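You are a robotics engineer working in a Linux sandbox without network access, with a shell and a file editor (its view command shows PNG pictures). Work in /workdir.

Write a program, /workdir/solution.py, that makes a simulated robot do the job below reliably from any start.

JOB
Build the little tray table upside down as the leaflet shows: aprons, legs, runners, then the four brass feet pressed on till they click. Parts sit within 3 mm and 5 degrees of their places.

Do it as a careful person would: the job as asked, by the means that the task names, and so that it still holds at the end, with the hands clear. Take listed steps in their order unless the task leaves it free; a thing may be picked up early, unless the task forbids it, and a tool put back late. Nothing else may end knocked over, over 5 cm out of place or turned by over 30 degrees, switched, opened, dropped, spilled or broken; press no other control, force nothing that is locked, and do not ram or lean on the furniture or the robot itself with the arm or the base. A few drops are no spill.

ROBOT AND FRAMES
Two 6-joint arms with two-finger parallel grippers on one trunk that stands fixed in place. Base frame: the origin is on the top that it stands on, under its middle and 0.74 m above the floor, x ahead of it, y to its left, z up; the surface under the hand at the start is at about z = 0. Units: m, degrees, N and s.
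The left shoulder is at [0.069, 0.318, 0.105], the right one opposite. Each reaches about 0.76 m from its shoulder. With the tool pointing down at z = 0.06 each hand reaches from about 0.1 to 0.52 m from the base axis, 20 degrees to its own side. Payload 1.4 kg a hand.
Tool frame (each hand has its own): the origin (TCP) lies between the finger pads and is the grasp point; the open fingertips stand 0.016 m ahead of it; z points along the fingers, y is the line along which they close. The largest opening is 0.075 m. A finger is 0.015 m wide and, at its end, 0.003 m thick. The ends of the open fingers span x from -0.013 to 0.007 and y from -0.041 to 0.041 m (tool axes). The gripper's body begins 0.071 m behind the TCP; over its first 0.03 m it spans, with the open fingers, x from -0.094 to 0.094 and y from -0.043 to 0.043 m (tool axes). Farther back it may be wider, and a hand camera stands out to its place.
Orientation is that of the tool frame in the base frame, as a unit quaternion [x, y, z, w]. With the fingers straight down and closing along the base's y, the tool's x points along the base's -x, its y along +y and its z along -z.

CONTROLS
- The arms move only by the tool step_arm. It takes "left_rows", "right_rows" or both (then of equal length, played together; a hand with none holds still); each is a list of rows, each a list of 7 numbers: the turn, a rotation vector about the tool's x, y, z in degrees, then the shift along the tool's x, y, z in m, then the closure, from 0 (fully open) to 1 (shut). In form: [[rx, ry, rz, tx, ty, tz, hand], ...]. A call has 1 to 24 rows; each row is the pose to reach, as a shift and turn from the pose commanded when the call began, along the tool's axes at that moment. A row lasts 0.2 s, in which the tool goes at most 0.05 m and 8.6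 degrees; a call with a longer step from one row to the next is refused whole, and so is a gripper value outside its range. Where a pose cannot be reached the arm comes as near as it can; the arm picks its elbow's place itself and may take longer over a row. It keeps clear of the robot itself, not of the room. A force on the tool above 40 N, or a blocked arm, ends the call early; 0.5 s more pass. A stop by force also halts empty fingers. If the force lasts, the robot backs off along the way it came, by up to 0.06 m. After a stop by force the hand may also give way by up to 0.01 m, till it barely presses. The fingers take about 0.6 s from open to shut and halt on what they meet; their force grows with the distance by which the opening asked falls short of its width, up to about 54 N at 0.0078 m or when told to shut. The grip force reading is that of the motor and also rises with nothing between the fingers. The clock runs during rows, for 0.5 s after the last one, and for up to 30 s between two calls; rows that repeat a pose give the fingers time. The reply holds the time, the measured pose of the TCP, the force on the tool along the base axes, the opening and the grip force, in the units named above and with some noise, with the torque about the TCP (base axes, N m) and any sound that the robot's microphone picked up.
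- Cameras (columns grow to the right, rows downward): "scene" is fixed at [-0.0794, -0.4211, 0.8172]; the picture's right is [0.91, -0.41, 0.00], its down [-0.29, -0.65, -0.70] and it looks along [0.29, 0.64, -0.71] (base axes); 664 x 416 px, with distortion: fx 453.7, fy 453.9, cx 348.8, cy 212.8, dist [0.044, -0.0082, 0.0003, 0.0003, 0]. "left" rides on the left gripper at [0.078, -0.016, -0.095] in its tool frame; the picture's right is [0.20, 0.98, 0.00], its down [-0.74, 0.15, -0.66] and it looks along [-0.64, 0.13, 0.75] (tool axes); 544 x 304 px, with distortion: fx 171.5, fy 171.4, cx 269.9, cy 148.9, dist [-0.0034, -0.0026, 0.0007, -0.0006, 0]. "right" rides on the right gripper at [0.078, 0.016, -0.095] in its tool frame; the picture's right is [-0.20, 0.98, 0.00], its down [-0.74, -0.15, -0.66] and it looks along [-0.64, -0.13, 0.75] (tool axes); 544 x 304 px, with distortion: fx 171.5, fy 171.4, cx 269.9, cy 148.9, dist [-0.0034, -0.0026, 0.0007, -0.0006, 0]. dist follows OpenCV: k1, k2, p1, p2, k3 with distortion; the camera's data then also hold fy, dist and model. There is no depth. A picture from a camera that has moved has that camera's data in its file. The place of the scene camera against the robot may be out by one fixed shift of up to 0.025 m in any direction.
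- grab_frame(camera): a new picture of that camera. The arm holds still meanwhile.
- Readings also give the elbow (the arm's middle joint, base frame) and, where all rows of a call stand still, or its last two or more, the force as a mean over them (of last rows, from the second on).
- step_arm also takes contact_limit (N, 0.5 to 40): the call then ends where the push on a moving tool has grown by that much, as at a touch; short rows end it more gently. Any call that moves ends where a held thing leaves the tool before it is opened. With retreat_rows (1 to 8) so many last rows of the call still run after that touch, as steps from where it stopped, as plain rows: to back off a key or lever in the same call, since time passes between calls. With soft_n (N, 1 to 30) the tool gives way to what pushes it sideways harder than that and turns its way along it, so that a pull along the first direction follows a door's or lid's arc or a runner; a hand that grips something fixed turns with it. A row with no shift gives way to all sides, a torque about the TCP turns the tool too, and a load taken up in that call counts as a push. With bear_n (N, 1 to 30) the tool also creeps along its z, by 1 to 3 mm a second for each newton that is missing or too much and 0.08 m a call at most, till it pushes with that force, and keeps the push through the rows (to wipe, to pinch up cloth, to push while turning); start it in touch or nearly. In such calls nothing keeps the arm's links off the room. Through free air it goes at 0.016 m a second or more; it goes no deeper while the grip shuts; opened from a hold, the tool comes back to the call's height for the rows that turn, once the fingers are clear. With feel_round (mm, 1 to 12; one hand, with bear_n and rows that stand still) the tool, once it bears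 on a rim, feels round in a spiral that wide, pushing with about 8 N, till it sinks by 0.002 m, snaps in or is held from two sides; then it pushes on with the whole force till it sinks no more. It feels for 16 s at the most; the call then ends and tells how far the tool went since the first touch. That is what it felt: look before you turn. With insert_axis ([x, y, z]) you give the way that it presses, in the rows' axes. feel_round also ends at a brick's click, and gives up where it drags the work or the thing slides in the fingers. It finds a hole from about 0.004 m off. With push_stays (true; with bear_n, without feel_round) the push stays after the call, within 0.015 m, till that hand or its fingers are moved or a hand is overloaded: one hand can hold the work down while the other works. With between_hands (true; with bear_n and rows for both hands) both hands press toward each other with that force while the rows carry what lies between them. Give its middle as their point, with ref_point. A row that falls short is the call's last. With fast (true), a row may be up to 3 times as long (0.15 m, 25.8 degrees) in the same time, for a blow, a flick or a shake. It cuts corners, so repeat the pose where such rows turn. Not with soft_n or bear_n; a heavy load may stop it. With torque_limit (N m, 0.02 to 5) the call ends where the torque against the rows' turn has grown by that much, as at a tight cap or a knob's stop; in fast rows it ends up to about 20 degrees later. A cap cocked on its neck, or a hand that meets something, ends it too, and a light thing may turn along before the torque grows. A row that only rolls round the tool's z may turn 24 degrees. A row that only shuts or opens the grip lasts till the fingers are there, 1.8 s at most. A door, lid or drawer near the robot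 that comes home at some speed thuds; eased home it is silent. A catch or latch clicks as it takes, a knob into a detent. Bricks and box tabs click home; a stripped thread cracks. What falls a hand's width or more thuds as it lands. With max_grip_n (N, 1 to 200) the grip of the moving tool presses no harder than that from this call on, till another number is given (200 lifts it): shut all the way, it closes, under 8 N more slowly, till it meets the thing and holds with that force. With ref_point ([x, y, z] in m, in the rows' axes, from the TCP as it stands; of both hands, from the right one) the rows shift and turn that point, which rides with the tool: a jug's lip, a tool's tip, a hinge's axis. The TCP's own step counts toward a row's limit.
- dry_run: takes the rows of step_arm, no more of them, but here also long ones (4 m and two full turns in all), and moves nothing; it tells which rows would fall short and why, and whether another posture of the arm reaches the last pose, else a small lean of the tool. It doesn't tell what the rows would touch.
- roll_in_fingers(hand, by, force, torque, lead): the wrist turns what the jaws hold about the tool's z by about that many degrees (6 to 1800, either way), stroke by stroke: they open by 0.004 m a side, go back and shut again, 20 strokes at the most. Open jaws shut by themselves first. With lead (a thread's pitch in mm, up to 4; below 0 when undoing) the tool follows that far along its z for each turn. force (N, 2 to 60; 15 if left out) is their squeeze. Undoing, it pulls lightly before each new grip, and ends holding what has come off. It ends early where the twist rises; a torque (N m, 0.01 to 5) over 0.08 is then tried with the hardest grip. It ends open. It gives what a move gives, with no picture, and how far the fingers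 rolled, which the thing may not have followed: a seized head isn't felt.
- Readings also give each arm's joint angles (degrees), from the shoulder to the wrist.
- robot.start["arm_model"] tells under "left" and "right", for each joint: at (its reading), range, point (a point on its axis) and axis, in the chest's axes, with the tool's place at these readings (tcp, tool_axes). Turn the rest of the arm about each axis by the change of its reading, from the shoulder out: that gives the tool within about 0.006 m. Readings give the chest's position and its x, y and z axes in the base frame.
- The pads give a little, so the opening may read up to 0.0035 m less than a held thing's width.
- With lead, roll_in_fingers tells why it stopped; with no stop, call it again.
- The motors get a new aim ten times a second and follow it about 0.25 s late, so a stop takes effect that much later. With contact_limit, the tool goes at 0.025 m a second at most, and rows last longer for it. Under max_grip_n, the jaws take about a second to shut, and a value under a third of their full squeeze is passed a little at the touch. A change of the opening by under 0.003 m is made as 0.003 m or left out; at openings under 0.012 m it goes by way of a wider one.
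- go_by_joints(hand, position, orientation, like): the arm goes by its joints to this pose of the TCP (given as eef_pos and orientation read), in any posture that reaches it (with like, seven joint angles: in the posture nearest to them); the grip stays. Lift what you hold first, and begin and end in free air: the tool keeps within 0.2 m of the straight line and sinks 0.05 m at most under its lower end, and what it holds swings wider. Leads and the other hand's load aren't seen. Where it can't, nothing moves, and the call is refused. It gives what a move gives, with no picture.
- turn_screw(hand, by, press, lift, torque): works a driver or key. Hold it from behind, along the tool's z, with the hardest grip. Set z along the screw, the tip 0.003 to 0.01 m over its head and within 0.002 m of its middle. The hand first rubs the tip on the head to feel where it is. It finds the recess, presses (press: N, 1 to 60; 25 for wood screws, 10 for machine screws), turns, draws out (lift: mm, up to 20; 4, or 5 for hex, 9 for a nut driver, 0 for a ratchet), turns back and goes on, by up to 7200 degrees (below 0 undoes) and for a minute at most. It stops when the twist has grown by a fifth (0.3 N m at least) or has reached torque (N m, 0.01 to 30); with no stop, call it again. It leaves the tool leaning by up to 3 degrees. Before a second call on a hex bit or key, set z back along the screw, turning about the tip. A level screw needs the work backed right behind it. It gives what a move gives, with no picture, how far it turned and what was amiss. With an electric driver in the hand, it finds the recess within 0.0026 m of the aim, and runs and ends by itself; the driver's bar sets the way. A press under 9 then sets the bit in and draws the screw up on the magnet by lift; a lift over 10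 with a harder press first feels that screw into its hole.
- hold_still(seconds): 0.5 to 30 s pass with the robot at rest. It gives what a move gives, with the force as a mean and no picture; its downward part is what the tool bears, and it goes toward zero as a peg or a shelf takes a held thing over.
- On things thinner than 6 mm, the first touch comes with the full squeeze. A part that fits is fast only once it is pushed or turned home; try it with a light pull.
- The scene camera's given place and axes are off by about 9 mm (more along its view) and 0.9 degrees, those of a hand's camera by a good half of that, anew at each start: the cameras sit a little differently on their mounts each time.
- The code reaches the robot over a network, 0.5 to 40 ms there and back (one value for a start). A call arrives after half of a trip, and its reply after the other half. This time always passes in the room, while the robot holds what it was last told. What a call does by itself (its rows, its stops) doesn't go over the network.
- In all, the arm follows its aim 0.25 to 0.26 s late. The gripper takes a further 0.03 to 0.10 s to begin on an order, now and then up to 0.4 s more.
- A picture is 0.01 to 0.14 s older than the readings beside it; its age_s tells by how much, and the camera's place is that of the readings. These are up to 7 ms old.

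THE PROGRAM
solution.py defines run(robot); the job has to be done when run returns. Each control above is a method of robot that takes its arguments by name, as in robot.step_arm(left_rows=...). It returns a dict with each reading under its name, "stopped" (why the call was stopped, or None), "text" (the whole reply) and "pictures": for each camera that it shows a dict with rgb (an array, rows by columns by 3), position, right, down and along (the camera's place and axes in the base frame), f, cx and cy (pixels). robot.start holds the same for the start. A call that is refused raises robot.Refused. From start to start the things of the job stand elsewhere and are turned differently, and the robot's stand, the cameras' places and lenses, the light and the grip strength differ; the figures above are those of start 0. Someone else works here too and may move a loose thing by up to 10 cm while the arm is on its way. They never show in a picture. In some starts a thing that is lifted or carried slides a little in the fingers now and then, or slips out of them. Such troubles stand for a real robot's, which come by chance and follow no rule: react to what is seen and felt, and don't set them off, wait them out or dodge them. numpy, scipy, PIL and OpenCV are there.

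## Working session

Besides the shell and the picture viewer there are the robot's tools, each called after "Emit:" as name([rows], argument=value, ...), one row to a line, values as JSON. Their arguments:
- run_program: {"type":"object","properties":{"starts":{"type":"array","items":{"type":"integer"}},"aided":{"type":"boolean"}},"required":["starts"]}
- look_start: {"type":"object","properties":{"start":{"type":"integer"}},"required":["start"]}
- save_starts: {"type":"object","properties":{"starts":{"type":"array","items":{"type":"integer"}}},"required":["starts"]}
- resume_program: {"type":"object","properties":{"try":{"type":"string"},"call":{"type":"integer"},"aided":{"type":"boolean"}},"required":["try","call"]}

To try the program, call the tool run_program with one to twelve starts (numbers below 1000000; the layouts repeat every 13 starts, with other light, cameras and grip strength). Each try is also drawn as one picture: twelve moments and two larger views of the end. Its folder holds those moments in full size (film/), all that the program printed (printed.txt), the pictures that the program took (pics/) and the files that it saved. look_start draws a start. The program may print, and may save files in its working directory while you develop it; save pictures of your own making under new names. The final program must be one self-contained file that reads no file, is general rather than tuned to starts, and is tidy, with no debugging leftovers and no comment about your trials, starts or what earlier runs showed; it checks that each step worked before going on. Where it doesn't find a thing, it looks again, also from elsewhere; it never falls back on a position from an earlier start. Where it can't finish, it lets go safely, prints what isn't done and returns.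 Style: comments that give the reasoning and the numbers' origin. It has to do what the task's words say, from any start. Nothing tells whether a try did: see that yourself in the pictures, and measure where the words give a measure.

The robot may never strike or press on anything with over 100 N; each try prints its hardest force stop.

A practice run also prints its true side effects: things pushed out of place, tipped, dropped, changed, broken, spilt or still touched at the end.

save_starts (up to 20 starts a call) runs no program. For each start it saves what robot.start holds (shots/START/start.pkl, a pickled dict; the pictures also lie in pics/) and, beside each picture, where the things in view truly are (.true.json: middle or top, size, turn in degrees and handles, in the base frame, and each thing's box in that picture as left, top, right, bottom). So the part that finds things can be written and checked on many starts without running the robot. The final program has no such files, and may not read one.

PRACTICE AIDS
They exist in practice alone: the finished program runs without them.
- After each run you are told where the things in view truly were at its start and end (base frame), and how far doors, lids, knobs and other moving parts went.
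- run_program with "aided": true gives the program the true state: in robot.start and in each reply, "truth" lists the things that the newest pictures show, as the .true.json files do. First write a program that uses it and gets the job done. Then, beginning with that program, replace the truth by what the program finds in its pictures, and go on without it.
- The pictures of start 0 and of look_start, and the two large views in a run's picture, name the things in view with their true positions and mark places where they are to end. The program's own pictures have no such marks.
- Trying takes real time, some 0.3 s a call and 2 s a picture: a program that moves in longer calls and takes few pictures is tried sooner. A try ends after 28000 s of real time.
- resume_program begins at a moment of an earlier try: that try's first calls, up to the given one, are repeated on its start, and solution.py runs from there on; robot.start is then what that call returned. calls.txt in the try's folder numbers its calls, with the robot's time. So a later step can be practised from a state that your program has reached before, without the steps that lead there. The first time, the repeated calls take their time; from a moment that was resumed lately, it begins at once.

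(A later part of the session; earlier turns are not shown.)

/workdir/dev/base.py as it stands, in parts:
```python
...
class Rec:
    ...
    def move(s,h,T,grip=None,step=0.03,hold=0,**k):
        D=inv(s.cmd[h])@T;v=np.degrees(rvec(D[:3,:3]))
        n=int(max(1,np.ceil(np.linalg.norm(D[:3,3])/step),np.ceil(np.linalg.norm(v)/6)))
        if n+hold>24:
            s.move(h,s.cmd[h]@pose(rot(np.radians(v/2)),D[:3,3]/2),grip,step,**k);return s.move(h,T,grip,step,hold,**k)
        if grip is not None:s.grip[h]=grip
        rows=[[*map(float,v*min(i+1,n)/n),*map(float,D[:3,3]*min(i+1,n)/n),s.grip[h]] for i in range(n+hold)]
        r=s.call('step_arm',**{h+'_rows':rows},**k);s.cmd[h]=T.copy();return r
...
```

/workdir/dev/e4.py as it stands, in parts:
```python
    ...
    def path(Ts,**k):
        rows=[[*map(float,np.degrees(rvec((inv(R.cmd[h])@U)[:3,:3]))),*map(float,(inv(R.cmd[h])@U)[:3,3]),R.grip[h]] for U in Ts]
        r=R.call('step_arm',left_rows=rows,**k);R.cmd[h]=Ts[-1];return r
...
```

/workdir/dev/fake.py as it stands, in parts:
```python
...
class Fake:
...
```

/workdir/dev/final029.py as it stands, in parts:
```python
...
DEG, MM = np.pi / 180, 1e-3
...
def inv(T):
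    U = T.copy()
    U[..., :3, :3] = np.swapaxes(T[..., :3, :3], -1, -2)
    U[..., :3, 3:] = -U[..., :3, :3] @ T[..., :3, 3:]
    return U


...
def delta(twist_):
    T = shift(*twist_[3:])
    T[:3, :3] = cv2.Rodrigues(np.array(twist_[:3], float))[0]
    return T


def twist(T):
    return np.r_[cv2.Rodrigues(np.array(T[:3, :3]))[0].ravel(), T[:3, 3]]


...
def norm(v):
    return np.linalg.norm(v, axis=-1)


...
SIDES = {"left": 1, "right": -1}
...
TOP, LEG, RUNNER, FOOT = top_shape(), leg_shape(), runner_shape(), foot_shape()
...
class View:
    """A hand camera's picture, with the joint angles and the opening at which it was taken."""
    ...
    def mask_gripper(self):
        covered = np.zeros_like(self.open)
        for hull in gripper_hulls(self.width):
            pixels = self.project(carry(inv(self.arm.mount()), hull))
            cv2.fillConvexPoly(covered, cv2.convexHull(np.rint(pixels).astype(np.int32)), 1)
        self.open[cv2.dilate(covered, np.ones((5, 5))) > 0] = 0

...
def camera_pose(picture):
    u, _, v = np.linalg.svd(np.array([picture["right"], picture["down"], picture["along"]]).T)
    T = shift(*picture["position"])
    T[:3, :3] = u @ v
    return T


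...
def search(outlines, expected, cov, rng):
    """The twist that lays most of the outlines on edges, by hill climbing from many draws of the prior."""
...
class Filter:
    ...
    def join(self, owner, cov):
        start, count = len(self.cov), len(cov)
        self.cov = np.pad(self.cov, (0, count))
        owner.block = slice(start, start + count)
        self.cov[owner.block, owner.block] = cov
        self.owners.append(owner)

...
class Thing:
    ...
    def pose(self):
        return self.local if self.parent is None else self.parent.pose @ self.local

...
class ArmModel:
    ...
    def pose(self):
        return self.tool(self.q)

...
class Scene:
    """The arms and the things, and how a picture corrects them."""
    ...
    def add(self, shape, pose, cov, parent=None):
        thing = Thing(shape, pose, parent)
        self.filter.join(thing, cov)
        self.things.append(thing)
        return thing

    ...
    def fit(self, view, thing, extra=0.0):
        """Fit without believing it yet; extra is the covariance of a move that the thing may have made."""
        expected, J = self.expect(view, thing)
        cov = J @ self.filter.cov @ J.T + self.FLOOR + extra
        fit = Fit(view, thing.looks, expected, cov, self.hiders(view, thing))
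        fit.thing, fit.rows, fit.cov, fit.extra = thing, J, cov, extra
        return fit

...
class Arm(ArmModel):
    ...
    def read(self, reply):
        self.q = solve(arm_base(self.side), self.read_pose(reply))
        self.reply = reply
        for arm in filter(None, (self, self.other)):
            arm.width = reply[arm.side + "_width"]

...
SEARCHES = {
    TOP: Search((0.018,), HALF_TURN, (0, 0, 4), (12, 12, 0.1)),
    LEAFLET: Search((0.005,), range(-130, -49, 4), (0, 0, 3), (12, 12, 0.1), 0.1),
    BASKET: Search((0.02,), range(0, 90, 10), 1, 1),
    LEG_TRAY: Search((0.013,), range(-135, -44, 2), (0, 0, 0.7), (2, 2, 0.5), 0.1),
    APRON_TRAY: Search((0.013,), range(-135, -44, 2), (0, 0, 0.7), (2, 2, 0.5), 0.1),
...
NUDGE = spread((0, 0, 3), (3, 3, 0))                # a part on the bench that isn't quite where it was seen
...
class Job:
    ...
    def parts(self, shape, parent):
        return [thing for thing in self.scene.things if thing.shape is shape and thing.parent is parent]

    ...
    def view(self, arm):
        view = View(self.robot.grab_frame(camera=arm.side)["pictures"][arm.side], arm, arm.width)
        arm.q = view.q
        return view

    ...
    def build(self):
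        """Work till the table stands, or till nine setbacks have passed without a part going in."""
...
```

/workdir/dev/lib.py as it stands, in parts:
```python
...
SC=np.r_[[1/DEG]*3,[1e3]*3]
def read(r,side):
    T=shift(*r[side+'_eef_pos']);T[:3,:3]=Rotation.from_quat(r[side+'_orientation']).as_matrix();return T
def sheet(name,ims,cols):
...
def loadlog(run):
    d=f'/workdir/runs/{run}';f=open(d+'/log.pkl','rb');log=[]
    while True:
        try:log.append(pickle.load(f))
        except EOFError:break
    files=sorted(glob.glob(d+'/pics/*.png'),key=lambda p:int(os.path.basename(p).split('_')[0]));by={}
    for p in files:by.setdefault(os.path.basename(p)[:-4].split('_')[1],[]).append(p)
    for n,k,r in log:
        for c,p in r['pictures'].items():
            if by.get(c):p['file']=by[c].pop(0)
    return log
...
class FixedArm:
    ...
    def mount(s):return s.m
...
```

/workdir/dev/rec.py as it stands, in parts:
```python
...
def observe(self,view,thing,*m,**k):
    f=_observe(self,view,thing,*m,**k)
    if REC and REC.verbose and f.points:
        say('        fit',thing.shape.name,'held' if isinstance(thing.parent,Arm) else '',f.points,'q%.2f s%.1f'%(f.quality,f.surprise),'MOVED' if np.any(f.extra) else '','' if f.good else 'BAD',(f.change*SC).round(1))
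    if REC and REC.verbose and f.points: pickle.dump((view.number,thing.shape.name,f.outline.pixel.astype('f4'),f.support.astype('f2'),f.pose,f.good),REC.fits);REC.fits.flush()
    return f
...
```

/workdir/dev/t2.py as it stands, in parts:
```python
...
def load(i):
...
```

```bash
cd /workdir; cat src/c_vision.py; sed -n 1,58p src/d_filter.py
```

```text
# ------------------------------------------------------------------------------ fitting outlines

EDGE_STEP = 0.08        # a step in log colour that is as likely an edge as grain
EDGE_ERROR = 0.6        # px; well above the scatter of single points, since neighbours err alike


def chroma(rgb):
    """Log of red over green, of green over blue, and of green."""
    log = np.log(rgb + 8)
    return np.stack([log[..., 0] - log[..., 1], log[..., 1] - log[..., 2], log[..., 1]], -1)


class View:
    """A hand camera's picture, with the joint angles and the opening at which it was taken."""

    def __init__(self, picture, arm, width):
        self.arm, self.width = arm, width
        self.lens = (picture["f"], picture["fy"], picture["cx"], picture["cy"], *picture["dist"][:4])
        self.q = solve(arm_base(arm.side), camera_pose(picture) @ inv(arm.nominal_mount))
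        self.rgb = cv2.GaussianBlur(np.asarray(picture["rgb"], np.float32), (0, 0), 0.6)
        self.open = np.zeros(self.rgb.shape[:2], np.uint8)
        self.open[2:-2, 2:-2] = 1

    def mask_gripper(self):
        covered = np.zeros_like(self.open)
        for hull in gripper_hulls(self.width):
            pixels = self.project(carry(inv(self.arm.mount()), hull))
            cv2.fillConvexPoly(covered, cv2.convexHull(np.rint(pixels).astype(np.int32)), 1)
        self.open[cv2.dilate(covered, np.ones((5, 5))) > 0] = 0

    def project(self, points):
        f, fy, cx, cy, k1, k2, p1, p2 = self.lens
        depth = np.maximum(points[..., 2], 1e-3)
        x, y = points[..., 0] / depth, points[..., 1] / depth
        r = np.minimum(x * x + y * y, 4)
        radial = 1 + k1 * r + k2 * r * r
        return np.stack([f * (x * radial + 2 * p1 * x * y + p2 * (r + 2 * x * x)) + cx,
                         fy * (y * radial + p1 * (r + 2 * y * y) + 2 * p2 * x * y) + cy], -1)

    def shows(self, pixels):
        rows, columns = self.open.shape
        return self.open[np.clip(pixels[..., 1] + 0.5, 0, rows - 1).astype(int),
                         np.clip(pixels[..., 0] + 0.5, 0, columns - 1).astype(int)] > 0

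    def colours(self, pixels):
        return cv2.remap(self.rgb, pixels.astype(np.float32), None, cv2.INTER_LINEAR,
                         borderMode=cv2.BORDER_REPLICATE)

    def tints(self):
        """How much each pixel looks like dark wood, light wood, brass, bamboo, paper and a rim, from 0 to 1.

        Colours are taken relative to the bench, which cancels the camera's cast.  As (u, v) the first
        five then measure about (0.32, 0.1), (0.15, 0.27), (0.13, 0.6), (0.04, 0.22) and (-0.12, -0.22).
        The trays have nearly the bench's colour, but their rims show as fine light lines.
        """
        u, v, light = np.moveaxis(chroma(self.rgb) - self.arm.bench_colour, -1, 0)
        red, ridge = ramp(u - 0.6 * v, 0.06, 0.18), light - cv2.GaussianBlur(light, (0, 0), 2)
        return np.stack([red * ramp(v, -0.3, -0.15),
                         ramp(u + 0.6 * v, 0.08, 0.22) * ramp(u - 0.3 * v, 0, 0.04) * (1 - red),
                         ramp(v - 1.7 * u, 0.1, 0.3) * ramp(v, 0.2, 0.45),
                         ramp(v - 1.7 * u, 0.05, 0.12) * ramp(v, 0.08, 0.16),
                         ramp(-v, 0.08, 0.18) * ramp(-u, 0, 0.06) * ramp(light, -0.3, 0),
                         ramp(ridge, 0, 0.1) * ramp(-u, -0.08, -0.02)], -1).astype(np.float16)

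    def roughness(self):
        """Fine detail within dark wood, from 0 to 1.  Only that sets a leg off from the smooth top."""
        light = np.log(self.rgb[..., 0] + self.rgb[..., 1] + 8)
        detail = np.abs(cv2.GaussianBlur(light, (0, 0), 0.7) - cv2.GaussianBlur(light, (0, 0), 1.6))
        within = cv2.erode(np.uint8(self.tints[..., DARK_WOOD] > 0.1), np.ones((5, 5)))
        return np.float16(within * cv2.GaussianBlur(ramp(detail, 0.005, 0.02), (0, 0), 1))


def camera_pose(picture):
    u, _, v = np.linalg.svd(np.array([picture["right"], picture["down"], picture["along"]]).T)
    T = shift(*picture["position"])
    T[:3, :3] = u @ v
    return T


class Outline:
    """A shape's edge points as they fall in a view when it has the pose T in the camera's frame."""

    def __init__(self, view, shape, T, hiders):
        eye = inv(T)[:3, 3]
        point, along, outward, rule, trust = shape.edges(eye)
        seen = carry(T, point)
        pixel = view.project(seen)
        keep = (seen[:, 2] > 0.02) & view.shows(pixel) & ~hiders.hide(np.zeros(3), seen, 1.8 * MM)
        keep &= ~Boxes(shape.cores).hide(eye, point, 0)
        point, along, outward, seen = point[keep], along[keep], outward[keep], seen[keep]
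        self.view, self.pixel, self.rule, self.trust = view, pixel[keep], rule[keep], trust[keep]
        rate = np.stack([view.project(seen + T[:3, k] * 1e-5) - self.pixel for k in range(3)], -1) * 1e5
        normal = unit(np.einsum("nij,nj->ni", rate, along))[:, ::-1] * (1, -1)
        slope = np.einsum("ni,nij->nj", normal, rate)
        sign = np.where((slope * outward).sum(1) < 0, -1, 1)[:, None]
        self.normal = normal * sign
        self.jacobian = np.c_[np.cross(point, slope), slope] * sign     # px outward for a twist

    def __len__(self):
        return len(self.pixel)

    def scan(self, reach):
        """Across each point: offsets in half pixels, colours there, edge strength, and what is in sight."""
        offsets = np.arange(-reach - 1, reach + 1.01, 0.5)
        pixels = self.pixel[:, None] + self.normal[:, None] * offsets[:, None]
        aside = self.normal[:, None, ::-1] * (1, -1)
        colour = sum(self.view.colours(pixels + k * aside) for k in (-1, 0, 1)) / 3
        log = np.log(colour + 8)
        step = log[:, 4:] - log[:, :-4]
        # An edge that isn't of the expected colour still counts a little: glare hides colours.
        ruled = self.rule.any(1)[:, None]
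        strength = np.maximum(np.einsum("nsk,nk->ns", step, self.rule), norm(step) * np.where(ruled, 0.1, 0.3))
        return offsets[2:-2], colour, strength, self.view.shows(pixels[:, 2:-2])

    def nearest_edges(self, reach):
        """The offset to the best edge within reach of each point, to a fraction of a pixel, and its weight."""
        offsets, colour, strength, _ = self.scan(reach + 1)
        # Blur is symmetric in light, not in grey levels; the power 1.5 leaves the least bias.
        light = colour ** 1.5
        change, mean = light[:, 3:-1] - light[:, 1:-3], unit(light.mean(1))[:, None]
        # A soft shadow beside an edge changes only the brightness, so a change of hue counts more.
        slope = norm(change - 0.6 * (change * mean).sum(-1, keepdims=True) * mean)
        strength = strength * peaks(slope)
        best = np.clip((strength * np.exp(-(offsets / reach) ** 2)).argmax(1), 1, len(offsets) - 2)
        rows = np.arange(len(self))
        before, at, after = (slope[rows, best + k] for k in (-1, 0, 1))
        between = np.clip((before - after) / (2 * (before - 2 * at + after) - 1e-9), -0.6, 0.6)
        return offsets[best] + 0.5 * between, belief(strength[rows, best])


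def peaks(values):
    found = np.zeros(values.shape, bool)
    found[:, 1:-1] = (values[:, 1:-1] >= values[:, 2:]) & (values[:, 1:-1] > values[:, :-2])
    return found


def belief(strength):
    return strength ** 2 / (strength ** 2 + EDGE_STEP ** 2)


def search(outlines, expected, cov, rng):
    """The twist that lays most of the outlines on edges, by hill climbing from many draws of the prior."""
    J, information = np.vstack([outline.jacobian for outline in outlines]), np.linalg.inv(cov)
    reach = int(np.clip(3 * np.sqrt(np.median(((J @ cov) * J).sum(1))) + 3, 4, 45))
    (offsets, *_), _, strength, in_sight = zip(*(outline.scan(reach) for outline in outlines))
    strength, in_sight = np.vstack(strength), np.vstack(in_sight)
    strength = strength * peaks(strength) * in_sight
    best, trust = np.argsort(-strength, 1)[:, :8], np.concatenate([outline.trust for outline in outlines])
    weight, place = belief(np.take_along_axis(strength, best, 1)) * trust[:, None], offsets[best]
    draws = expected + rng.standard_normal((160, 6)) @ np.linalg.cholesky(cov).T
    draws[0] = 0
    products, rows = (J[:, :, None] * J[:, None]).reshape(-1, 36), np.arange(len(J))
    for blur in [b for b in (4, 2, 1) if b <= reach / 2]:
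        pull = weight[:, None] * np.exp(-0.5 * ((offsets[:, None] - place[:, None]) / blur) ** 2)
        goal, pull = np.take_along_axis(place, pull.argmax(2), 1), pull.max(2)
        pull[:, [0, -1]] = 0
        for step in range(5):
            at = np.clip(np.rint((draws @ J.T + reach) * 2), 0, 4 * reach).astype(int)
            w = pull[rows, at] * 0.3 / blur ** 2
            if step < 4:
                pulled = (w * goal[rows, at]) @ J + information @ expected
                draws = np.linalg.solve((w @ products).reshape(-1, 6, 6) + information, pulled[..., None])[..., 0]
        off = draws - expected
        score = 0.3 * (pull[rows, at] + 0.3 * ~in_sight[rows, at]).sum(1) - 0.5 * ((off @ information) * off).sum(1)
        draws = draws[np.argsort(-score)[:len(draws) // 2]]
    return draws[0]


class Fit:
    """A shape fitted to a view, starting from the pose expected in the camera's frame and its covariance."""

    FEWEST_POINTS = 12

    def __init__(self, view, shape, expected, cov, hiders):
        self.pose, self.points, self.quality, self.surprise, self.merit = expected, 0, 0.0, 0.0, 0.0
        cov = cov + spread(0.01, 0.01)
        rng, information = np.random.default_rng(0), np.linalg.inv(cov)
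        for reach in (None, None, None, 2, 2, 1.5):
            outline = Outline(view, shape, self.pose, hiders)
            if len(outline) < self.FEWEST_POINTS:
                return
            J, back = outline.jacobian, twist(inv(self.pose) @ expected)
            if reach is None:
                if np.median(((J @ cov) * J).sum(1)) > 0.5 ** 2:
                    self.pose = self.pose @ delta(search([outline], back, cov, rng))
                continue
            offset, weight = outline.nearest_edges(reach)
            x = np.zeros(6)
            for tolerance in (0.6 * reach, 0.4 * reach, 0.5, 0.4):
                w = weight * outline.trust / (1 + ((offset - J @ x) / tolerance) ** 2) ** 2 / EDGE_ERROR ** 2
                self.information = (J.T * w) @ J
                x = np.linalg.solve(self.information + information, (J.T * w) @ offset + information @ back)
            self.pose = self.pose @ delta(x)
        self.outline, self.support = outline, weight * (np.abs(offset - J @ x) < 0.8)
        # Edges within a thing show only where the light happens to set them off, so they count less.
        self.points = len(outline)
        self.quality = np.average(self.support, weights=np.where(outline.rule.any(1), 1, 0.25) * outline.trust)
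        self.change = twist(inv(expected) @ self.pose)
        self.surprise = np.sqrt(self.change @ information @ self.change)
        self.merit = self.quality - 0.005 * self.surprise ** 2
# ---------------------------------------------------------------------------------- the filter

class Filter:
    """One Kalman filter over everything.  Each owner keeps its own mean and a block of the covariance."""

    def __init__(self):
        self.cov, self.owners = np.zeros((0, 0)), []

    def join(self, owner, cov):
        start, count = len(self.cov), len(cov)
        self.cov = np.pad(self.cov, (0, count))
        owner.block = slice(start, start + count)
        self.cov[owner.block, owner.block] = cov
        self.owners.append(owner)

    def leave(self, owner):
        start, count = owner.block.start, owner.block.stop - owner.block.start
        self.cov = np.delete(np.delete(self.cov, owner.block, 0), owner.block, 1)
        self.owners.remove(owner)
        for other in self.owners:
            if other.block.start > start:
                other.block = slice(other.block.start - count, other.block.stop - count)

    def recast(self, owner, J, cov):
        """The owner's error becomes J times the present state, and a new part of this covariance."""
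        self.cov[owner.block] = J @ self.cov
        self.cov[:, owner.block] = self.cov @ J.T
        self.loosen(owner, cov)

    def loosen(self, owner, cov):
        self.cov[owner.block, owner.block] += cov

    def rows(self, *blocks):
        """A Jacobian over the whole state from (owner, its columns) pairs."""
        J = np.zeros((6, len(self.cov)))
        for owner, columns in blocks:
            J[:, owner.block] += columns
        return J

    def update(self, J, expected_cov, change, information):
        """Take in a fit that moved by change from a prior of expected_cov and added this information."""
        gain = self.cov @ J.T
        step = gain @ np.linalg.solve(expected_cov, change)
        self.cov -= gain @ np.linalg.solve(np.eye(6) + information @ expected_cov, information) @ gain.T
        self.cov = (self.cov + self.cov.T) / 2
        for owner in self.owners:
            owner.correct(step[owner.block])


class Thing:
    """Something with a pose: on the bench (no parent), set in the top, or in a hand."""

    def __init__(self, shape, pose, parent=None):
        self.shape, self.local, self.parent = shape, pose, parent

    def correct(self, step):
        self.local = self.local @ delta(step)
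```

Emit:
save_starts(starts=[116,109])

```text
shots/116: start.pkl, pics/000_scene.true.json, pics/000_right.true.json, pics/000_left.true.json
shots/109: start.pkl, pics/000_scene.true.json, pics/000_right.true.json, pics/000_left.true.json
```

```bash
cd /workdir/dev; cat > replay.py <<'EOF'
# feeds a try's recorded pictures to the program again; moves are taken as done
import sys,json
from lib import *
import lib
from fake import Fake
run_,n=sys.argv[1],int(sys.argv[1].split('start')[1])
files=sorted((f for f in glob.glob(f'/workdir/runs/{run_}/pics/*.png') if not os.path.basename(f).startswith('000')),key=lambda p:int(os.path.basename(p).split('_')[0]))
class Done(BaseException):pass
class Replay(Fake):
    def __init__(s,n):
        super().__init__(n);s.off={h:np.eye(4) for h in SIDES};s.mount={h:inv(s.T[h])@camera_pose(s.start['pictures'][h]) for h in SIDES};s.pic=0;s.i=0
    def reply(s):
        r=dict(s.start,stopped=None,heard='click',text='',pictures={})
        for h in SIDES:
            T=s.T[h]@s.off[h];a=[a for a in J.arms if a.side==h][0]
            r[h+'_eef_pos']=T[:3,3].tolist();r[h+'_orientation']=Rotation.from_matrix(T[:3,:3]).as_quat().tolist()
            r[h+'_width']=max(s.w[h],TH[0]-.001) if a.held else s.w[h]
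        return r
    def step_arm(s,**k):
        for h in SIDES:
            if h+'_rows' in k:
                r=k[h+'_rows'][-1];s.T[h]=s.T[h]@delta(np.array(r[:6])*np.repeat([DEG,1],3));s.w[h]=.075*(1-r[6])
                if norm(np.array(r[3:6]))>.02:s.off[h]=np.eye(4)
        return s.reply()
    def dry_run(s,**k):return dict(text='ok')
    def grab_frame(s,camera):
        f=files[s.i];s.i+=1;s.pic=int(os.path.basename(f).split('_')[0])
        if s.pic>STOP:raise Done
        assert camera in os.path.basename(f),(camera,f)
        p=json.load(open(f[:-3]+'json'));p['rgb']=cv2.imread(f)[...,::-1].copy()
        s.off[camera]=inv(s.T[camera])@camera_pose(p)@inv(s.mount[camera]);d=twist(s.off[camera])*SC
        print('pic',s.pic,camera,'DIVERGED %s'%d.round() if norm(d[3:])>12 else '',flush=True)
        return dict(pictures={camera:p})
STOP=int(sys.argv[2]);TH=[0]
def note(*a):print('   ',*[np.round(x,2) if isinstance(x,(np.ndarray,float,np.floating)) else x for x in a],flush=True)
lib.note=note
_c=Job.close_on
def close_on(self,move):TH[0]=move.thickness;return _c(self,move)
Job.close_on=close_on
_o=Scene.observe
def observe(self,view,thing,*m,**k):
    if thing.shape is FOOT and thing.parent is None and R.pic>100:
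        pickle.dump(dict(pic=R.pic,errors=[a.errors for a in self.arms],seen=[a.seen_at for a in self.arms],bench=[a.bench_colour for a in self.arms],side=view.arm.side,width=view.width,cov=self.filter.cov,
            things=[(t.shape.name,t.local,None if t.parent is None else self.filter.owners.index(t.parent)) for t in self.filter.owners[2:]],index=self.filter.owners.index(thing)),OUT);OUT.flush()
    f=_o(self,view,thing,*m,**k)
    if thing.shape is FOOT and f.points:print('        fit',f.points,'q%.2f s%.1f'%(f.quality,f.surprise),'MOVED' if np.any(f.extra) else '','' if f.good else 'BAD',(f.change*SC).round(1),'sd',(np.sqrt(np.diag(f.cov))*SC).round(1),(thing.pose[:3,3]/MM).round(1))
    return f
Scene.observe=observe
OUT=open(f'/tmp/feet_{run_}.pkl','wb')
R=Replay(n);J=Job(R)
try:J.build()
except Done:pass
EOF
sleep 3; ls ../shots; grep -n "Setback" -B3 ../runs/028_start109/printed.txt; (timeout 500 python3 replay.py 031_start116 477 > o1.tmp 2>&1 & timeout 500 python3 replay.py 028_start109 2000 > o2.tmp 2>&1; wait); grep -c DIVERGED o1.tmp o2.tmp; tail -45 o1.tmp | cut -c1-200
```

```text
0
1
10
109
11
111
116
12
2
3
4
5
6
7
8
9
17-left hand, runner: pick
18-left hand, runner: insert
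19-left hand, runner: pick
20:Setback: a runner isn't where it was
--
25-left hand, foot: pick
26-left hand, foot: insert
27-left hand, foot: pick
28:Setback: the fingers missed a foot
o1.tmp:48
o2.tmp:55
    lowered [ 1.22 -3.24  1.22 13.57 -0.36 33.55]
pic 415 left DIVERGED [ -12.  -13.  127.   83. -113.    1.]
    seen 7 [  14.92   22.29 -124.13   17.78  155.94   68.88]
pic 418 left DIVERGED [ -13.  -13.  127.   85. -113.   -2.]
    seen 7 [  14.26   21.65 -124.2    17.57  155.34   72.3 ]
pic 420 left DIVERGED [ -12.  -14.  127.   83. -112.    1.]
    seen 7 [  14.79   22.54 -123.52   16.78  155.06   69.02]
    lowered [  14.92   22.38 -123.67   18.3   154.39   60.63]
pic 423 left DIVERGED [ -13.  -14.  123.   87. -114.  -11.]
    down [  12.25   22.04 -114.55   -0.87  153.71   72.52] 77.92
    lowered [  13.49   22.05 -120.41   15.67  155.18   80.71]
pic 426 left DIVERGED [ -11.  -16.  110.   54. -126.   -8.]
    seen 8 [  11.12   23.21 -107.26  -21.42  151.71   68.82]
pic 429 left DIVERGED [ -13.  -15.  119.   57. -127.  -11.]
    seen 8 [  12.3    21.92 -115.79  -15.46  152.23   71.84]
pic 432 left DIVERGED [ -12.  -16.  115.   53. -127.   -1.]
    seen 8 [  12.     22.62 -112.01  -18.08  153.26   61.44]
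    lowered [  12.04   22.48 -111.98  -17.63  152.66   53.03]
pic 441 left DIVERGED [  -7.  -28.   70. -224.  -63.  -54.]
    down [   3.57   27.82  -73.12 -237.58  -14.71   11.58] 18.2
    lowered [   2.09   27.39  -67.05 -236.04  -41.88   -6.16]
pic 444 left DIVERGED [ -12.  -19.  122. -223.  -93.  -37.]
    seen 9 [  15.85   27.05 -117.22 -220.97   -1.65  -20.46]
pic 446 left DIVERGED [ -12.  -19.  122. -232.  -94.   -9.]
    seen 9 [  15.79   27.07 -117.24 -222.07   -0.38  -49.98]
pic 450 left DIVERGED [ -12.  -19.  122. -220.  -95.  -45.]
    seen 9 [  16.01   26.58 -117.24 -221.47   -0.76  -13.2 ]
    lowered [  16.07   26.51 -117.22 -220.77   -1.07  -21.52]
    lowered [  16.09   26.48 -117.23 -220.6    -1.12  -27.62]
pic 452 left DIVERGED [ -6. -16. 121. 234. -36. -23.]
    down [  15.95   27.04 -117.02  165.73  160.89   98.03] 104.61
    lowered [ 0.91 -3.93  1.63 17.02 -2.67 32.85]
Setback: a leg won't go in
    SETBACK a leg won't go in
    MOVE leg left held [242.68 284.25  97.65] [260.   0.   5.]  2.57 [-21.18   5.43 149.22  -0.81   0.28 -71.14] 30.0
left hand, leg: put down
pic 454 left DIVERGED [   5.   -6. -151.  165.  -88.    7.]
    put [ 0.    0.01  0.   -0.02  0.03  5.99]
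    put [ 0.    0.01  0.   -0.02  0.03 -3.01]
pic 456 left DIVERGED [  22.  -11.   48.   59. -450.  -73.]
pic 459 left DIVERGED [  -0.    0.   58.  110. -201.   79.]
pic 469 left DIVERGED [ -13.   14. -139.  388.  187.  105.]
pic 473 left DIVERGED [ -23.  -24. -175.  343.  507.  -17.]
pic 475 left DIVERGED [  30.  -11.  118.  674. -210.   -6.]
pic 477 left DIVERGED [ -27.  -21. -146.  248.  619.  -35.]
```

```bash
cd /workdir/dev; for f in o1.tmp o2.tmp; do grep -n DIVERGED $f | head -8 | cut -c1-150; n=$(grep -n DIVERGED $f | head -1 | cut -d: -f1); sed -n "$((n-8)),$((n+6))p" $f | cut -c1-150; echo; done
```

```text
273:pic 325 left DIVERGED [  0.  -0.  -0. -10.  -4.  38.]
276:pic 328 left DIVERGED [  49.    1. -173. -228. -292.  -29.]
277:pic 331 left DIVERGED [  0.  -1.   0.   5.  -1. -24.]
281:pic 336 left DIVERGED [ 1. -2.  0. -8.  1. 26.]
285:pic 341 left DIVERGED [  3.  -4.  47.  10. -22. -96.]
288:pic 345 left DIVERGED [  -7.  -21.   94. -118.   -3.  -12.]
290:pic 348 left DIVERGED [ -10.  -13.  139. -141.  -19.   11.]
292:pic 350 left DIVERGED [ -11.  -13.  139. -150.  -16.   42.]
left hand, leg: pick
pic 317 left 
    check leg 155 0.52 True 0.64 1459.0
pic 320 left 
    check leg 148 0.5 True 0.61 1425.0
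    over part [-1.73  0.31]
pic 322 left 
    at part [ 1.05 -0.55  0.07]
pic 325 left DIVERGED [  0.  -0.  -0. -10.  -4.  38.]
    MOVE leg left held [366.55 652.58   8.17] [82. 66. 11.] final 0.67 [-21.17   5.44 149.21  -0.8    0.27 -71.22] 30.0
left hand, leg: insert
pic 328 left DIVERGED [  49.    1. -173. -228. -292.  -29.]
pic 331 left DIVERGED [  0.  -1.   0.   5.  -1. -24.]
    seen 0 [-0.61  1.27 -0.25 -2.53 -2.36 59.32]
pic 333 left 

312:pic 372 left DIVERGED [ -1.   2. -12.  28.  25.   2.]
313:pic 374 left DIVERGED [ -1.  -2. -12. -21.  32.  -6.]
314:pic 376 left DIVERGED [ -1.   3. -12.  27.  24.   2.]
315:pic 379 left DIVERGED [ -2.  -3. -12. -27.  32.  -3.]
316:pic 381 left DIVERGED [-1.  1. -5. 18. 19.  2.]
317:pic 383 left DIVERGED [ -1.  -1.  -5. -15.  24.  -2.]
318:pic 385 left DIVERGED [-1.  1. -6. 20. 19.  2.]
319:pic 387 left DIVERGED [ -1.  -1.  -5. -16.  24.  -3.]
    check runner 93 0.44 True 0.79 4881.0
    released [ 0.05 -0.47  0.1  -0.62  0.75 -0.29] True
    MOVE runner left  [157.59 -38.24  12.42] [-82.   0. 107.] final 18.95 [ 15.99   4.97   0.7   14.61   4.39 -21.34] 36.0
left hand, runner: pick
pic 367 left 
    check runner 133 0.14 False 0.01 3559.0
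Setback: a runner isn't where it was
    SETBACK a runner isn't where it was
pic 372 left DIVERGED [ -1.   2. -12.  28.  25.   2.]
pic 374 left DIVERGED [ -1.  -2. -12. -21.  32.  -6.]
pic 376 left DIVERGED [ -1.   3. -12.  27.  24.   2.]
pic 379 left DIVERGED [ -2.  -3. -12. -27.  32.  -3.]
pic 381 left DIVERGED [-1.  1. -5. 18. 19.  2.]
pic 383 left DIVERGED [ -1.  -1.  -5. -15.  24.  -2.]
pic 385 left DIVERGED [-1.  1. -6. 20. 19.  2.]
```

```bash
cd /workdir/dev; python3 - <<'EOF'
s=open('replay.py').read()
s=s.replace("""        f=files[s.i];s.i+=1;""","""        def far(i):
            if not 0<=i<len(files) or camera not in os.path.basename(files[i]):return 1e3
            d=twist(inv(s.T[camera])@camera_pose(json.load(open(files[i][:-3]+'json')))@inv(s.mount[camera]))*SC
            return norm(d[3:])+norm(d[:3])
        if far(s.i)>12:
            for j in (s.i-1,s.i+1,s.i+2,s.i+3):
                if far(j)<12:print('RESYNC',j-s.i);s.i=j;break
        if s.i>=len(files):raise Done
        f=files[s.i];s.i+=1;""")
open('replay.py','w').write(s)
EOF
cp o2.tmp t2.tmp; grep -n "foot" -A0 t2.tmp | head; timeout 400 python3 replay.py 031_start116 477 > o1.tmp 2>&1 & sed -n '/left hand, foot: pick/,$p' t2.tmp | head -60 | cut -c1-170; wait; grep -c DIVERGED o1.tmp; sed -n '/left hand, foot: pick/,$p' o1.tmp | cut -c1-170
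```

```text
62:    found foot [268.39 362.57   3.87] [ 0.02  0.   10.  ] 0.8 16.29 False
--
67:    found foot [463.38 446.68  -0.61] [ 0.01 -0.01 10.  ] 0.74 8.63 False
--
72:    found foot [457.68 373.63  -0.91] [ 0.  0. 10.] 0.63 5.11 False
--
77:    found foot [439.81 530.65  -0.68] [-0.    0.01 10.  ] 0.68 2.62 False
--
363:    found foot [268.21 362.54   4.74] [ 0.05  0.01 10.  ] 0.81 23.79 True
--
left hand, foot: pick
pic 582 left 
        fit 41 q0.84 s0.7   [ 0.  -0.   0.  -0.4  0.5 -0.9] sd [0.3 0.3 1.4 2.  2.  1.6] [267.3 363.    4.2]
    check foot 41 0.84 True 0.42 491.0
pic 586 left 
        fit 43 q0.67 s0.2   [-0.   0.   0.  -0.1 -0.   0.1] sd [0.3 0.3 1.4 0.5 0.6 1.3] [267.3 362.9   4.2]
    check foot 43 0.67 True 0.44 580.0
    over part [-2.19 -1.65]
pic 588 left 
        fit 43 q0.78 s0.5   [ 0.  -0.   0.  -0.   0.2 -0.1] sd [0.3 0.3 1.4 0.3 0.5 1. ] [267.3 363.    4.2]
    at part [ 0.95 -0.31  0.28]
pic 591 left 
        fit 18 q0.84 s0.5   [-0.   0.  -0.  -0.   0.2 -0.1] sd [0.3 0.4 1.5 0.4 0.5 0.8] [268.6 362.3  41.5]
    MOVE foot left held [268.55 362.26  41.51] [-82.  66. 119.] final 1.08 [  6.61   8.56 -75.01  -0.72   2.44 -19.64] 30.0
left hand, foot: insert
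pic 594 left 
        fit 18 q0.78 s0.3   [ 0.   0.  -0.  -0.1  0.  -0.1] sd [0.3 0.4 1.5 0.3 0.3 0.7] [217.1  47.6 154.8]
    peg [-0.15  0.36]
pic 596 left 
        fit 18 q0.63 s0.2   [ 0.  -0.  -0.  -0.   0.1 -0.1] sd [0.3 0.4 1.5 0.3 0.3 0.7] [214.4  46.2 129.5]
    peg [-0.14  0.36]
    seen 0 [ 0.01 -0.22 -0.04 -0.96  1.23 10.49]
pic 598 left 
        fit 18 q0.69 s0.2   [ 0.  -0.  -0.  -0.   0.1 -0.1] sd [0.3 0.4 1.5 0.3 0.3 0.7] [214.6  46.3 130.9]
    peg [-0.15  0.36]
    seen 0 [ 0.15  0.21 -0.02 -0.92  1.03 11.9 ]
pic 600 left 
        fit 18 q0.65 s0.2   [ 0.   0.  -0.  -0.   0.1 -0. ] sd [0.3 0.4 1.5 0.3 0.3 0.7] [215.7  47.7 130.6]
    peg [-0.14  0.36]
    seen 0 [-0.08 -0.18  0.26  0.2  -0.48 11.56]
    lowered [-0.06 -0.1   0.08 -0.14 -0.03  3.76]
    lowered [-0.06 -0.1   0.08 -0.16 -0.04 -0.24]
pic 603 left 
    down [ 0.08 -0.05  0.04  0.03  0.68  0.88] 0.9
    press 10 [-16.25  12.  ] -21.59 [-0.6, -0.3, 0.5] True
    MOVE foot left  [463.98 445.68  -0.47] [ 82.  66. 119.] final 3.32 [  2.62  -9.77  29.92   2.41   1.39 -19.3 ] 30.0
left hand, foot: pick
pic 613 left 
        fit 43 q0.80 s0.6   [ 0.  -0.   0.  -0.9  0.7 -0.6] sd [0.3 0.3 1.4 2.1 2.2 1.6] [463.2 446.3  -1. ]
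    check foot 43 0.8 True 0.49 478.0
pic 616 left 
        fit 44 q0.81 s0.8   [ 0.  -0.  -0.   0.4 -0.3  0.3] sd [0.3 0.3 1.4 1.  1.1 1.2] [463.4 446.1  -0.8]
    check foot 44 0.81 True 0.48 709.0
    over part [-1.62  1.21]
pic 619 left 
        fit 44 q0.00 s0.0  BAD [ 0. -0. -0.  0. -0.  0.] sd [0.3 0.3 1.4 0.6 0.8 0.8] [463.4 446.1  -0.8]
    at part [ 0.28 -0.03 -0.85]
pic 627 left DIVERGED [ -21.   18.  -93.  315. -262. -212.]
        fit 17 q0.02 s0.0  BAD [-0. -0. -0.  0. -0.  0.] sd [0.4 0.4 1.5 0.7 0.7 0.9] [ 28.2 469.1 165. ]
    MOVE foot left held [ 28.16 469.08 165.02] [ 82.  66. 119.] final 0.98 [  3.91  -9.43  44.94   2.25   1.23 -18.44] 30.0
left hand, foot: insert
pic 629 left DIVERGED [ -1.  -2. -62. -12. 160. -14.]
        fit 17 q0.02 s0.0  BAD [ 0. -0. -0.  0. -0.  0.] sd [0.4 0.4 1.5 0.7 0.7 0.9] [217.  355.2 163.5]
    peg [-0.57  0.76]
pic 631 left DIVERGED [ -7.   2.  47. -24.  95. -32.]
        fit 17 q0.01 s0.1  BAD [ 0. -0. -0.  0. -0.  0.] sd [0.4 0.4 1.5 0.7 0.7 0.9] [229.2 306.2 165.2]
    peg [0.13 0.7 ]
    seen 0 [ 11.35  -7.56 -44.82  76.09  57.54  46.16]
pic 633 left DIVERGED [ 15.  10.  36. 120. -71. -62.]
        fit 17 q0.01 s0.0  BAD [ 0.  0. -0.  0. -0.  0.] sd [0.4 0.4 1.5 0.7 0.7 0.9] [ 92.6 134.2 162.6]
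0
left hand, foot: pick
pic 395 left 
        fit 44 q0.78 s0.3   [ 0.   0.  -0.   0.6 -0.3 -0.2] sd [0.5 0.5 0.7 2.1 2.1 1.6] [323.2 532.9   4.8]
    check foot 44 0.78 True 0.49 426.0
pic 398 left 
        fit 44 q0.83 s0.7   [-0.   0.   0.  -0.2 -0.3  0.2] sd [0.5 0.5 0.7 0.6 0.9 1.3] [323.1 532.6   5.1]
    check foot 44 0.83 True 0.5 599.0
    over part [-0.33  1.81]
pic 400 left 
        fit 44 q0.78 s0.5   [-0.  -0.   0.  -0.1  0.1 -0.4] sd [0.5 0.5 0.7 0.6 0.6 0.7] [323.  532.7   4.7]
    at part [ 0.5  -1.26  0.07]
pic 403 left 
        fit 44 q0.75 s0.7   [ 0.   0.   0.  -0.3  0.2 -0.1] sd [0.5 0.5 0.7 0.5 0.4 0.6] [322.9 532.8   4.7]
    at part [ 0.05 -1.21 -0.35]
pic 406 left 
        fit 14 q0.92 s0.6   [-0.   0.   0.  -0.2  0.   0.1] sd [0.4 0.4 0.9 0.5 0.5 0.6] [321.  530.3  42. ]
    MOVE foot left held [320.99 530.26  41.97] [ 82. -66. 119.] final 1.09 [  -5.92   -2.5  -134.73   -1.74   -1.59  -18.46] 30.0
left hand, foot: insert
pic 409 left 
        fit 14 q0.83 s0.1   [ 0.  0.  0. -0.  0. -0.] sd [0.4 0.4 0.9 0.4 0.4 0.5] [352.5 314.6 151.4]
    peg [0.24 1.42]
pic 411 left 
        fit 14 q0.74 s0.1   [ 0.  0. -0. -0.  0. -0.] sd [0.4 0.4 0.9 0.4 0.4 0.5] [350.4 314.9 129.7]
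    peg [0.24 1.42]
    seen 0 [-0.25 -0.16 -0.13  1.1  -0.65 10.61]
pic 413 left 
        fit 14 q0.89 s0.1   [ 0.  0.  0. -0.  0. -0.] sd [0.4 0.4 0.9 0.4 0.4 0.5] [352.3 315.1 131.3]
    peg [0.24 1.42]
    seen 0 [ 0.1  -0.17  0.12 -0.39  0.61 12.28]
    lowered [ 0.06 -0.1   0.11 -0.33  0.27  4.17]
    lowered [ 0.06 -0.1   0.11 -0.34  0.28  0.17]
pic 415 left 
        fit 14 q0.63 s0.2   [ 0.  0. -0.  0.  0. -0.] sd [0.4 0.4 0.9 0.4 0.4 0.5] [351.4 315.8 127.2]
    down [ 0.44  0.45 -0.05 -0.26 -0.54  8.16] 8.3
    lowered [ 0.43  0.45 -0.02 -0.36 -0.72 20.16]
pic 418 left 
        fit 14 q0.86 s0.2   [ 0.   0.  -0.  -0.   0.1 -0.1] sd [0.4 0.4 0.9 0.4 0.4 0.5] [351.4 315.8 130.9]
    peg [0.24 1.42]
    seen 1 [-0.18  0.04  0.02 -0.24 -0.55 11.89]
    lowered [-0.11  0.02 -0.02  0.01 -0.09  3.94]
    lowered [-0.11  0.02 -0.02 -0.01 -0.08 -0.06]
pic 420 left 
        fit 14 q0.71 s0.1   [ 0.  0.  0. -0.  0. -0.] sd [0.4 0.4 0.9 0.4 0.4 0.5] [350.3 316.4 127.3]
    down [ 0.48  0.62  0.56  0.13 -1.73  8.24] 8.41
    lowered [ 0.45  0.56  0.32  0.99 -1.19 20.1 ]
pic 423 left 
        fit 14 q0.72 s0.1   [ 0.  0.  0. -0.  0. -0.] sd [0.4 0.4 0.9 0.4 0.4 0.5] [350.7 314.9 131.1]
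    peg [0.24 1.42]
    seen 2 [ 0.03 -0.05 -0.26  0.86  0.41 12.07]
    lowered [ 0.05  0.02 -0.02 -0.14 -0.15  4.18]
    lowered [ 0.04  0.03 -0.02 -0.17 -0.18  0.19]
pic 426 left 
        fit 14 q0.73 s0.1   [ 0.  0. -0. -0.  0. -0.] sd [0.4 0.4 0.9 0.4 0.4 0.5] [350.2 315.7 127. ]
    down [ 0.73  0.56  4.54  0.67 -1.31  7.97] 8.17
    lowered [ 0.68  0.53  4.45  0.92 -1.38 19.85]
pic 429 left 
        fit 14 q0.77 s0.2   [ 0.   0.  -0.  -0.   0.1 -0. ] sd [0.4 0.4 0.9 0.4 0.4 0.5] [351.  313.6 130.5]
    peg [0.24 1.42]
    seen 3 [-0.17 -0.06 -0.09  0.86 -0.24 11.45]
    lowered [-0.11 -0.04 -0.03  0.63 -0.11  3.6 ]
    lowered [-0.1  -0.05 -0.03  0.63 -0.05 -0.39]
pic 432 left 
    down [ 0.42  0.26 -0.2   0.34  0.42  0.78] 0.89
    press 10 [-1.9  -0.75] -15.16 [-0.4, -0.1, -0.6] True
    MOVE foot left  [192.34 539.35   4.87] [-82.  66. 119.] final 1.92 [  0.    -5.     0.     1.39   0.   -18.96] 30.0
left hand, foot: pick
pic 441 left 
        fit 44 q0.84 s0.3   [ 0.  -0.   0.   0.   0.3 -0.4] sd [0.5 0.5 0.7 2.1 2.1 1.6] [192.4 539.6   4.5]
    check foot 44 0.84 True 0.47 447.0
pic 444 left 
        fit 40 q0.79 s0.8   [-0.  -0.   0.  -0.1 -0.6  0.3] sd [0.5 0.5 0.7 0.8 0.8 1.2] [192.3 539.1   4.8]
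    check foot 40 0.79 True 0.56 567.0
    over part [-2.89 -0.6 ]
pic 446 left 
        fit 38 q0.79 s0.3   [-0.  -0.  -0.   0.2  0.  -0.1] sd [0.5 0.5 0.7 0.7 0.3 0.8] [192.4 539.1   4.7]
    at part [-1.8   0.3   0.94]
RESYNC -1
pic 446 left 
        fit 38 q0.78 s0.3   [-0.  -0.  -0.   0.2  0.  -0.1] sd [0.5 0.5 0.7 0.6 0.3 0.6] [192.5 539.1   4.6]
    at part [-2.    0.27  1.07]
pic 450 left 
        fit 16 q0.90 s0.3   [ 0.  -0.   0.   0.1  0.1  0. ] sd [0.4 0.5 0.8 0.7 0.4 0.6] [192.6 539.2  41.5]
    MOVE foot left held [192.57 539.19  41.5 ] [-82. -66. 119.] final 0.73 [  0.02  -9.84  -0.01   3.49  -0.09 -20.02] 30.0
left hand, foot: insert
pic 452 left 
        fit 16 q0.82 s0.1   [-0. -0.  0.  0.  0. -0.] sd [0.4 0.5 0.8 0.6 0.3 0.5] [353.8 149.7 152.5]
    peg [-0.44 -0.31]
pic 454 left 
        fit 16 q0.76 s0.2   [ 0.  -0.   0.  -0.   0.1  0. ] sd [0.4 0.5 0.8 0.6 0.3 0.5] [351.4 150.6 128.8]
    peg [-0.46 -0.29]
    seen 0 [ 0.22  0.29 -0.17 -2.22  0.04  9.78]
pic 456 left 
        fit 16 q0.81 s0.1   [-0. -0.  0.  0.  0. -0.] sd [0.4 0.5 0.8 0.6 0.3 0.5] [354.1 150.8 130.9]
    peg [-0.46 -0.29]
    seen 0 [-0.03 -0.11  0.02  0.4   0.17 11.83]
    lowered [-0.02 -0.05 -0.01  0.19 -0.06  3.9 ]
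    lowered [-0.02 -0.05 -0.01  0.21 -0.07 -0.09]
pic 459 left 
    down [-0.25 -0.25  0.04  0.73 -0.7   1.06] 1.14
    press 10 [-5.23  3.91] -17.27 [-0.4, -0.1, -0.6] True
    MOVE foot left  [164.47 697.21   0.58] [-82.  66. 119.] final 2.69 [  -5.89   -2.44 -134.89   -0.99   -0.99  -18.96] 30.0
left hand, foot: pick
pic 469 left 
        fit 31 q0.15 s0.6  BAD [-0.  -0.  -0.   0.7 -0.9 -0.3] sd [0.5 0.5 0.7 2.2 2.3 1.8] [164.5 697.2   0.6]
    check foot 31 0.15 False 0.22 422.0
pic 473 left 
        fit 31 q0.12 s0.5  BAD [-0.   0.  -0.   0.  -1.2 -0.1] sd [0.5 0.5 0.7 2.2 2.3 1.8] [164.5 697.2   0.6]
    check foot 31 0.12 False 0.18 600.0
    over part [-1.02  0.72]
pic 475 left 
        fit 29 q0.27 s1.2  BAD [ 0.  -0.  -0.   2.1  1.8 -0.7] sd [0.5 0.5 0.7 2.2 2.3 1.8] [164.5 697.2   0.6]
    at part [1.31 0.92 1.58]
pic 477 left 
        fit 29 q0.37 s0.8   [ 0.  -0.  -0.   1.5  1.  -0.5] sd [0.5 0.5 0.7 2.2 2.3 1.8] [165.8 698.2   0.1]
    at part [-3.16 -1.39 -0.52]
```

```bash
cd /workdir/dev; cat > z9.py <<'EOF'
from lib import *
import re,collections
rows=collections.defaultdict(list)
for f in sorted(glob.glob('/workdir/runs/0[12]*/log.txt')):
    if int(f.split('/')[3][:3])<15:continue
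    L=open(f).read().splitlines();seq=[];mv=''
    for i,l in enumerate(L):
        if ' MOVE ' in l:mv=l;seq=[]
        m=re.search(r'check ([a-z ]+) (\d+) ([\d.]+) (True|False) ([\d.]+) ([\d.]+)',l)
        if m and 'held' not in mv:
            seq.append((int(m[2]),float(m[3]),m[4]=='True',float(m[5]),float(m[6])));name=m[1]
        if 'over part' in l and seq and not any('over part' in x or 'check' in x for x in L[i+1:i+6] if 'at part' not in ''.join(L[i+1:i+6])):
            nxt=next((x for x in L[i+1:] if 'SETBACK' in x or ' MOVE ' in x),'')
            rows[name].append((f.split('/')[3],list(seq),nxt[12:70] if 'SETBACK' in nxt else 'ok'));seq=[]
for name,r in rows.items():
    print(name,len(r),'best quality percentiles',np.percentile([max(s[1] for s in x[1]) for x in r],[0,1,5,25,50]))
    for x in r:
        if not all(s[2] for s in x[1]):print('    ',x)
EOF
python3 z9.py | cut -c1-220
cat > za.py <<'EOF'
from lib import *
from fake import Fake
import json
def states(run):
    f=open(f'/tmp/feet_{run}.pkl','rb')
    while True:
        try:yield pickle.load(f)
        except EOFError:return
ALL={s.name:s for s in SEARCHES}
def rebuild(run,st):
    J=Job(Fake(int(run.split('start')[1])))
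    for a,e,s,b in zip(J.arms,st['errors'],st['seen'],st['bench']):a.errors,a.seen_at,a.bench_colour=e.copy(),s,b
    for n,P,par in st['things']:J.scene.add(ALL[n],P.copy(),np.eye(6))
    own=J.scene.filter.owners
    for t,(n,P,par) in zip(own[2:],st['things']):t.parent=None if par is None else own[par]
    J.scene.filter.cov=st['cov'].copy();J.top=J.parts(TOP,None)[0]
    return J,own[st['index']]
def view(run,J,pic,side,width):
    f=f'/workdir/runs/{run}/pics/{pic:03d}_{side}.png';p=json.load(open(f[:-3]+'json'));p['rgb']=cv2.imread(f)[...,::-1].copy()
    a=[a for a in J.arms if a.side==side][0];v=View(p,a,width);a.q=v.q;v.mask_gripper();return v
if __name__=='__main__':
    run='031_start116';S={s['pic']:s for s in states(run)}
    for pic,st in (444,444),(446,446),(469,469),(473,473):
        J,t=rebuild(run,S[st]);t=min(J.parts(FOOT,None),key=lambda t:norm(t.pose[:2,3]-(.165,.7)));v=view(run,J,pic,'left',S[st]['width'])
        for k in 1,4,9,16:
            f=J.scene.fit(v,t,t.own(k*NUDGE));print(pic,k,f.points,'q %.2f s %.1f'%(f.quality,f.surprise),((t.pose@delta(f.change))[:3,3]/MM).round(1))
EOF
python3 za.py; grep "found foot" o1.tmp
```

```text
long apron 56 best quality percentiles [0.56   0.571  0.5875 0.6575 0.69  ]
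short apron 57 best quality percentiles [0.21   0.2548 0.474  0.57   0.65  ]
     ('018_start46', [(181, 0.21, False, 0.86, 2621.0), (106, 0.03, False, 0.78, 1708.0)], 'ok')
     ('018_start46', [(181, 0.29, False, 0.78, 2601.0), (108, 0.03, False, 0.76, 1698.0)], 'ok')
leg 119 best quality percentiles [0.38   0.3954 0.47   0.53   0.6   ]
     ('022_start64', [(0, 0.0, False, 0.0, 0.0), (134, 0.68, True, 0.85, 3622.0)], 'ok')
     ('022_start65', [(0, 0.0, False, 0.0, 0.0), (145, 0.65, True, 0.75, 2084.0)], 'ok')
runner 51 best quality percentiles [0.57  0.585 0.63  0.69  0.72 ]
     ('022_start62', [(0, 0.0, False, 0.0, 0.0), (160, 0.6, True, 0.67, 4148.0)], 'ok')
foot 94 best quality percentiles [0.59   0.6179 0.7    0.77   0.82  ]
     ('016_start40', [(0, 0.0, False, 0.0, 0.0), (45, 0.82, True, 0.57, 659.0)], 'ok')
     ('019_start54', [(0, 0.0, False, 0.0, 0.0), (34, 0.85, True, 0.55, 304.0)], 'ok')
     ('022_start65', [(0, 0.0, False, 0.0, 0.0), (57, 0.74, True, 0.48, 767.0)], 'ok')
444 1 45 q 0.17 s 2.4 [158.9 692.8   0.1]
444 4 45 q 0.21 s 1.3 [158.7 692.1   0.4]
444 9 45 q 0.14 s 0.9 [158.5 692.    0.5]
444 16 45 q 0.78 s 1.0 [164.9 709.4   0.5]
446 1 33 q 0.10 s 0.5 [164.6 695.8   0.4]
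446 4 45 q 0.85 s 2.1 [164.3 709.6   0.6]
446 9 45 q 0.85 s 1.4 [164.4 709.8   0.5]
446 16 45 q 0.85 s 1.1 [164.4 709.9   0.4]
469 1 31 q 0.17 s 0.3 [165.1 696.4   0.5]
469 4 39 q 0.19 s 0.9 [165.8 702.9   0.6]
469 9 44 q 0.85 s 1.5 [164.5 710.7   0.1]
469 16 44 q 0.86 s 1.1 [164.5 710.7   0. ]
473 1 31 q 0.09 s 0.4 [164.8 695.9   0.5]
473 4 29 q 0.10 s 0.3 [165.4 695.9   0.5]
473 9 39 q 0.84 s 1.6 [163.5 711.6  -0.3]
473 16 39 q 0.84 s 1.3 [163.6 711.6  -0.3]
    found foot [192.36 539.34   4.83] [-0.    0.01 10.  ] 0.77 15.58 False
    found foot [322.7  533.04   5.04] [ 0.01 -0.   10.  ] 0.83 11.69 False
    found foot [454.18 541.36  -0.58] [ 0.    0.01 10.  ] 0.8 5.48 False
    found foot [164.5  697.78   0.25] [ 0. -0. 10.] 0.43 3.43 False
```

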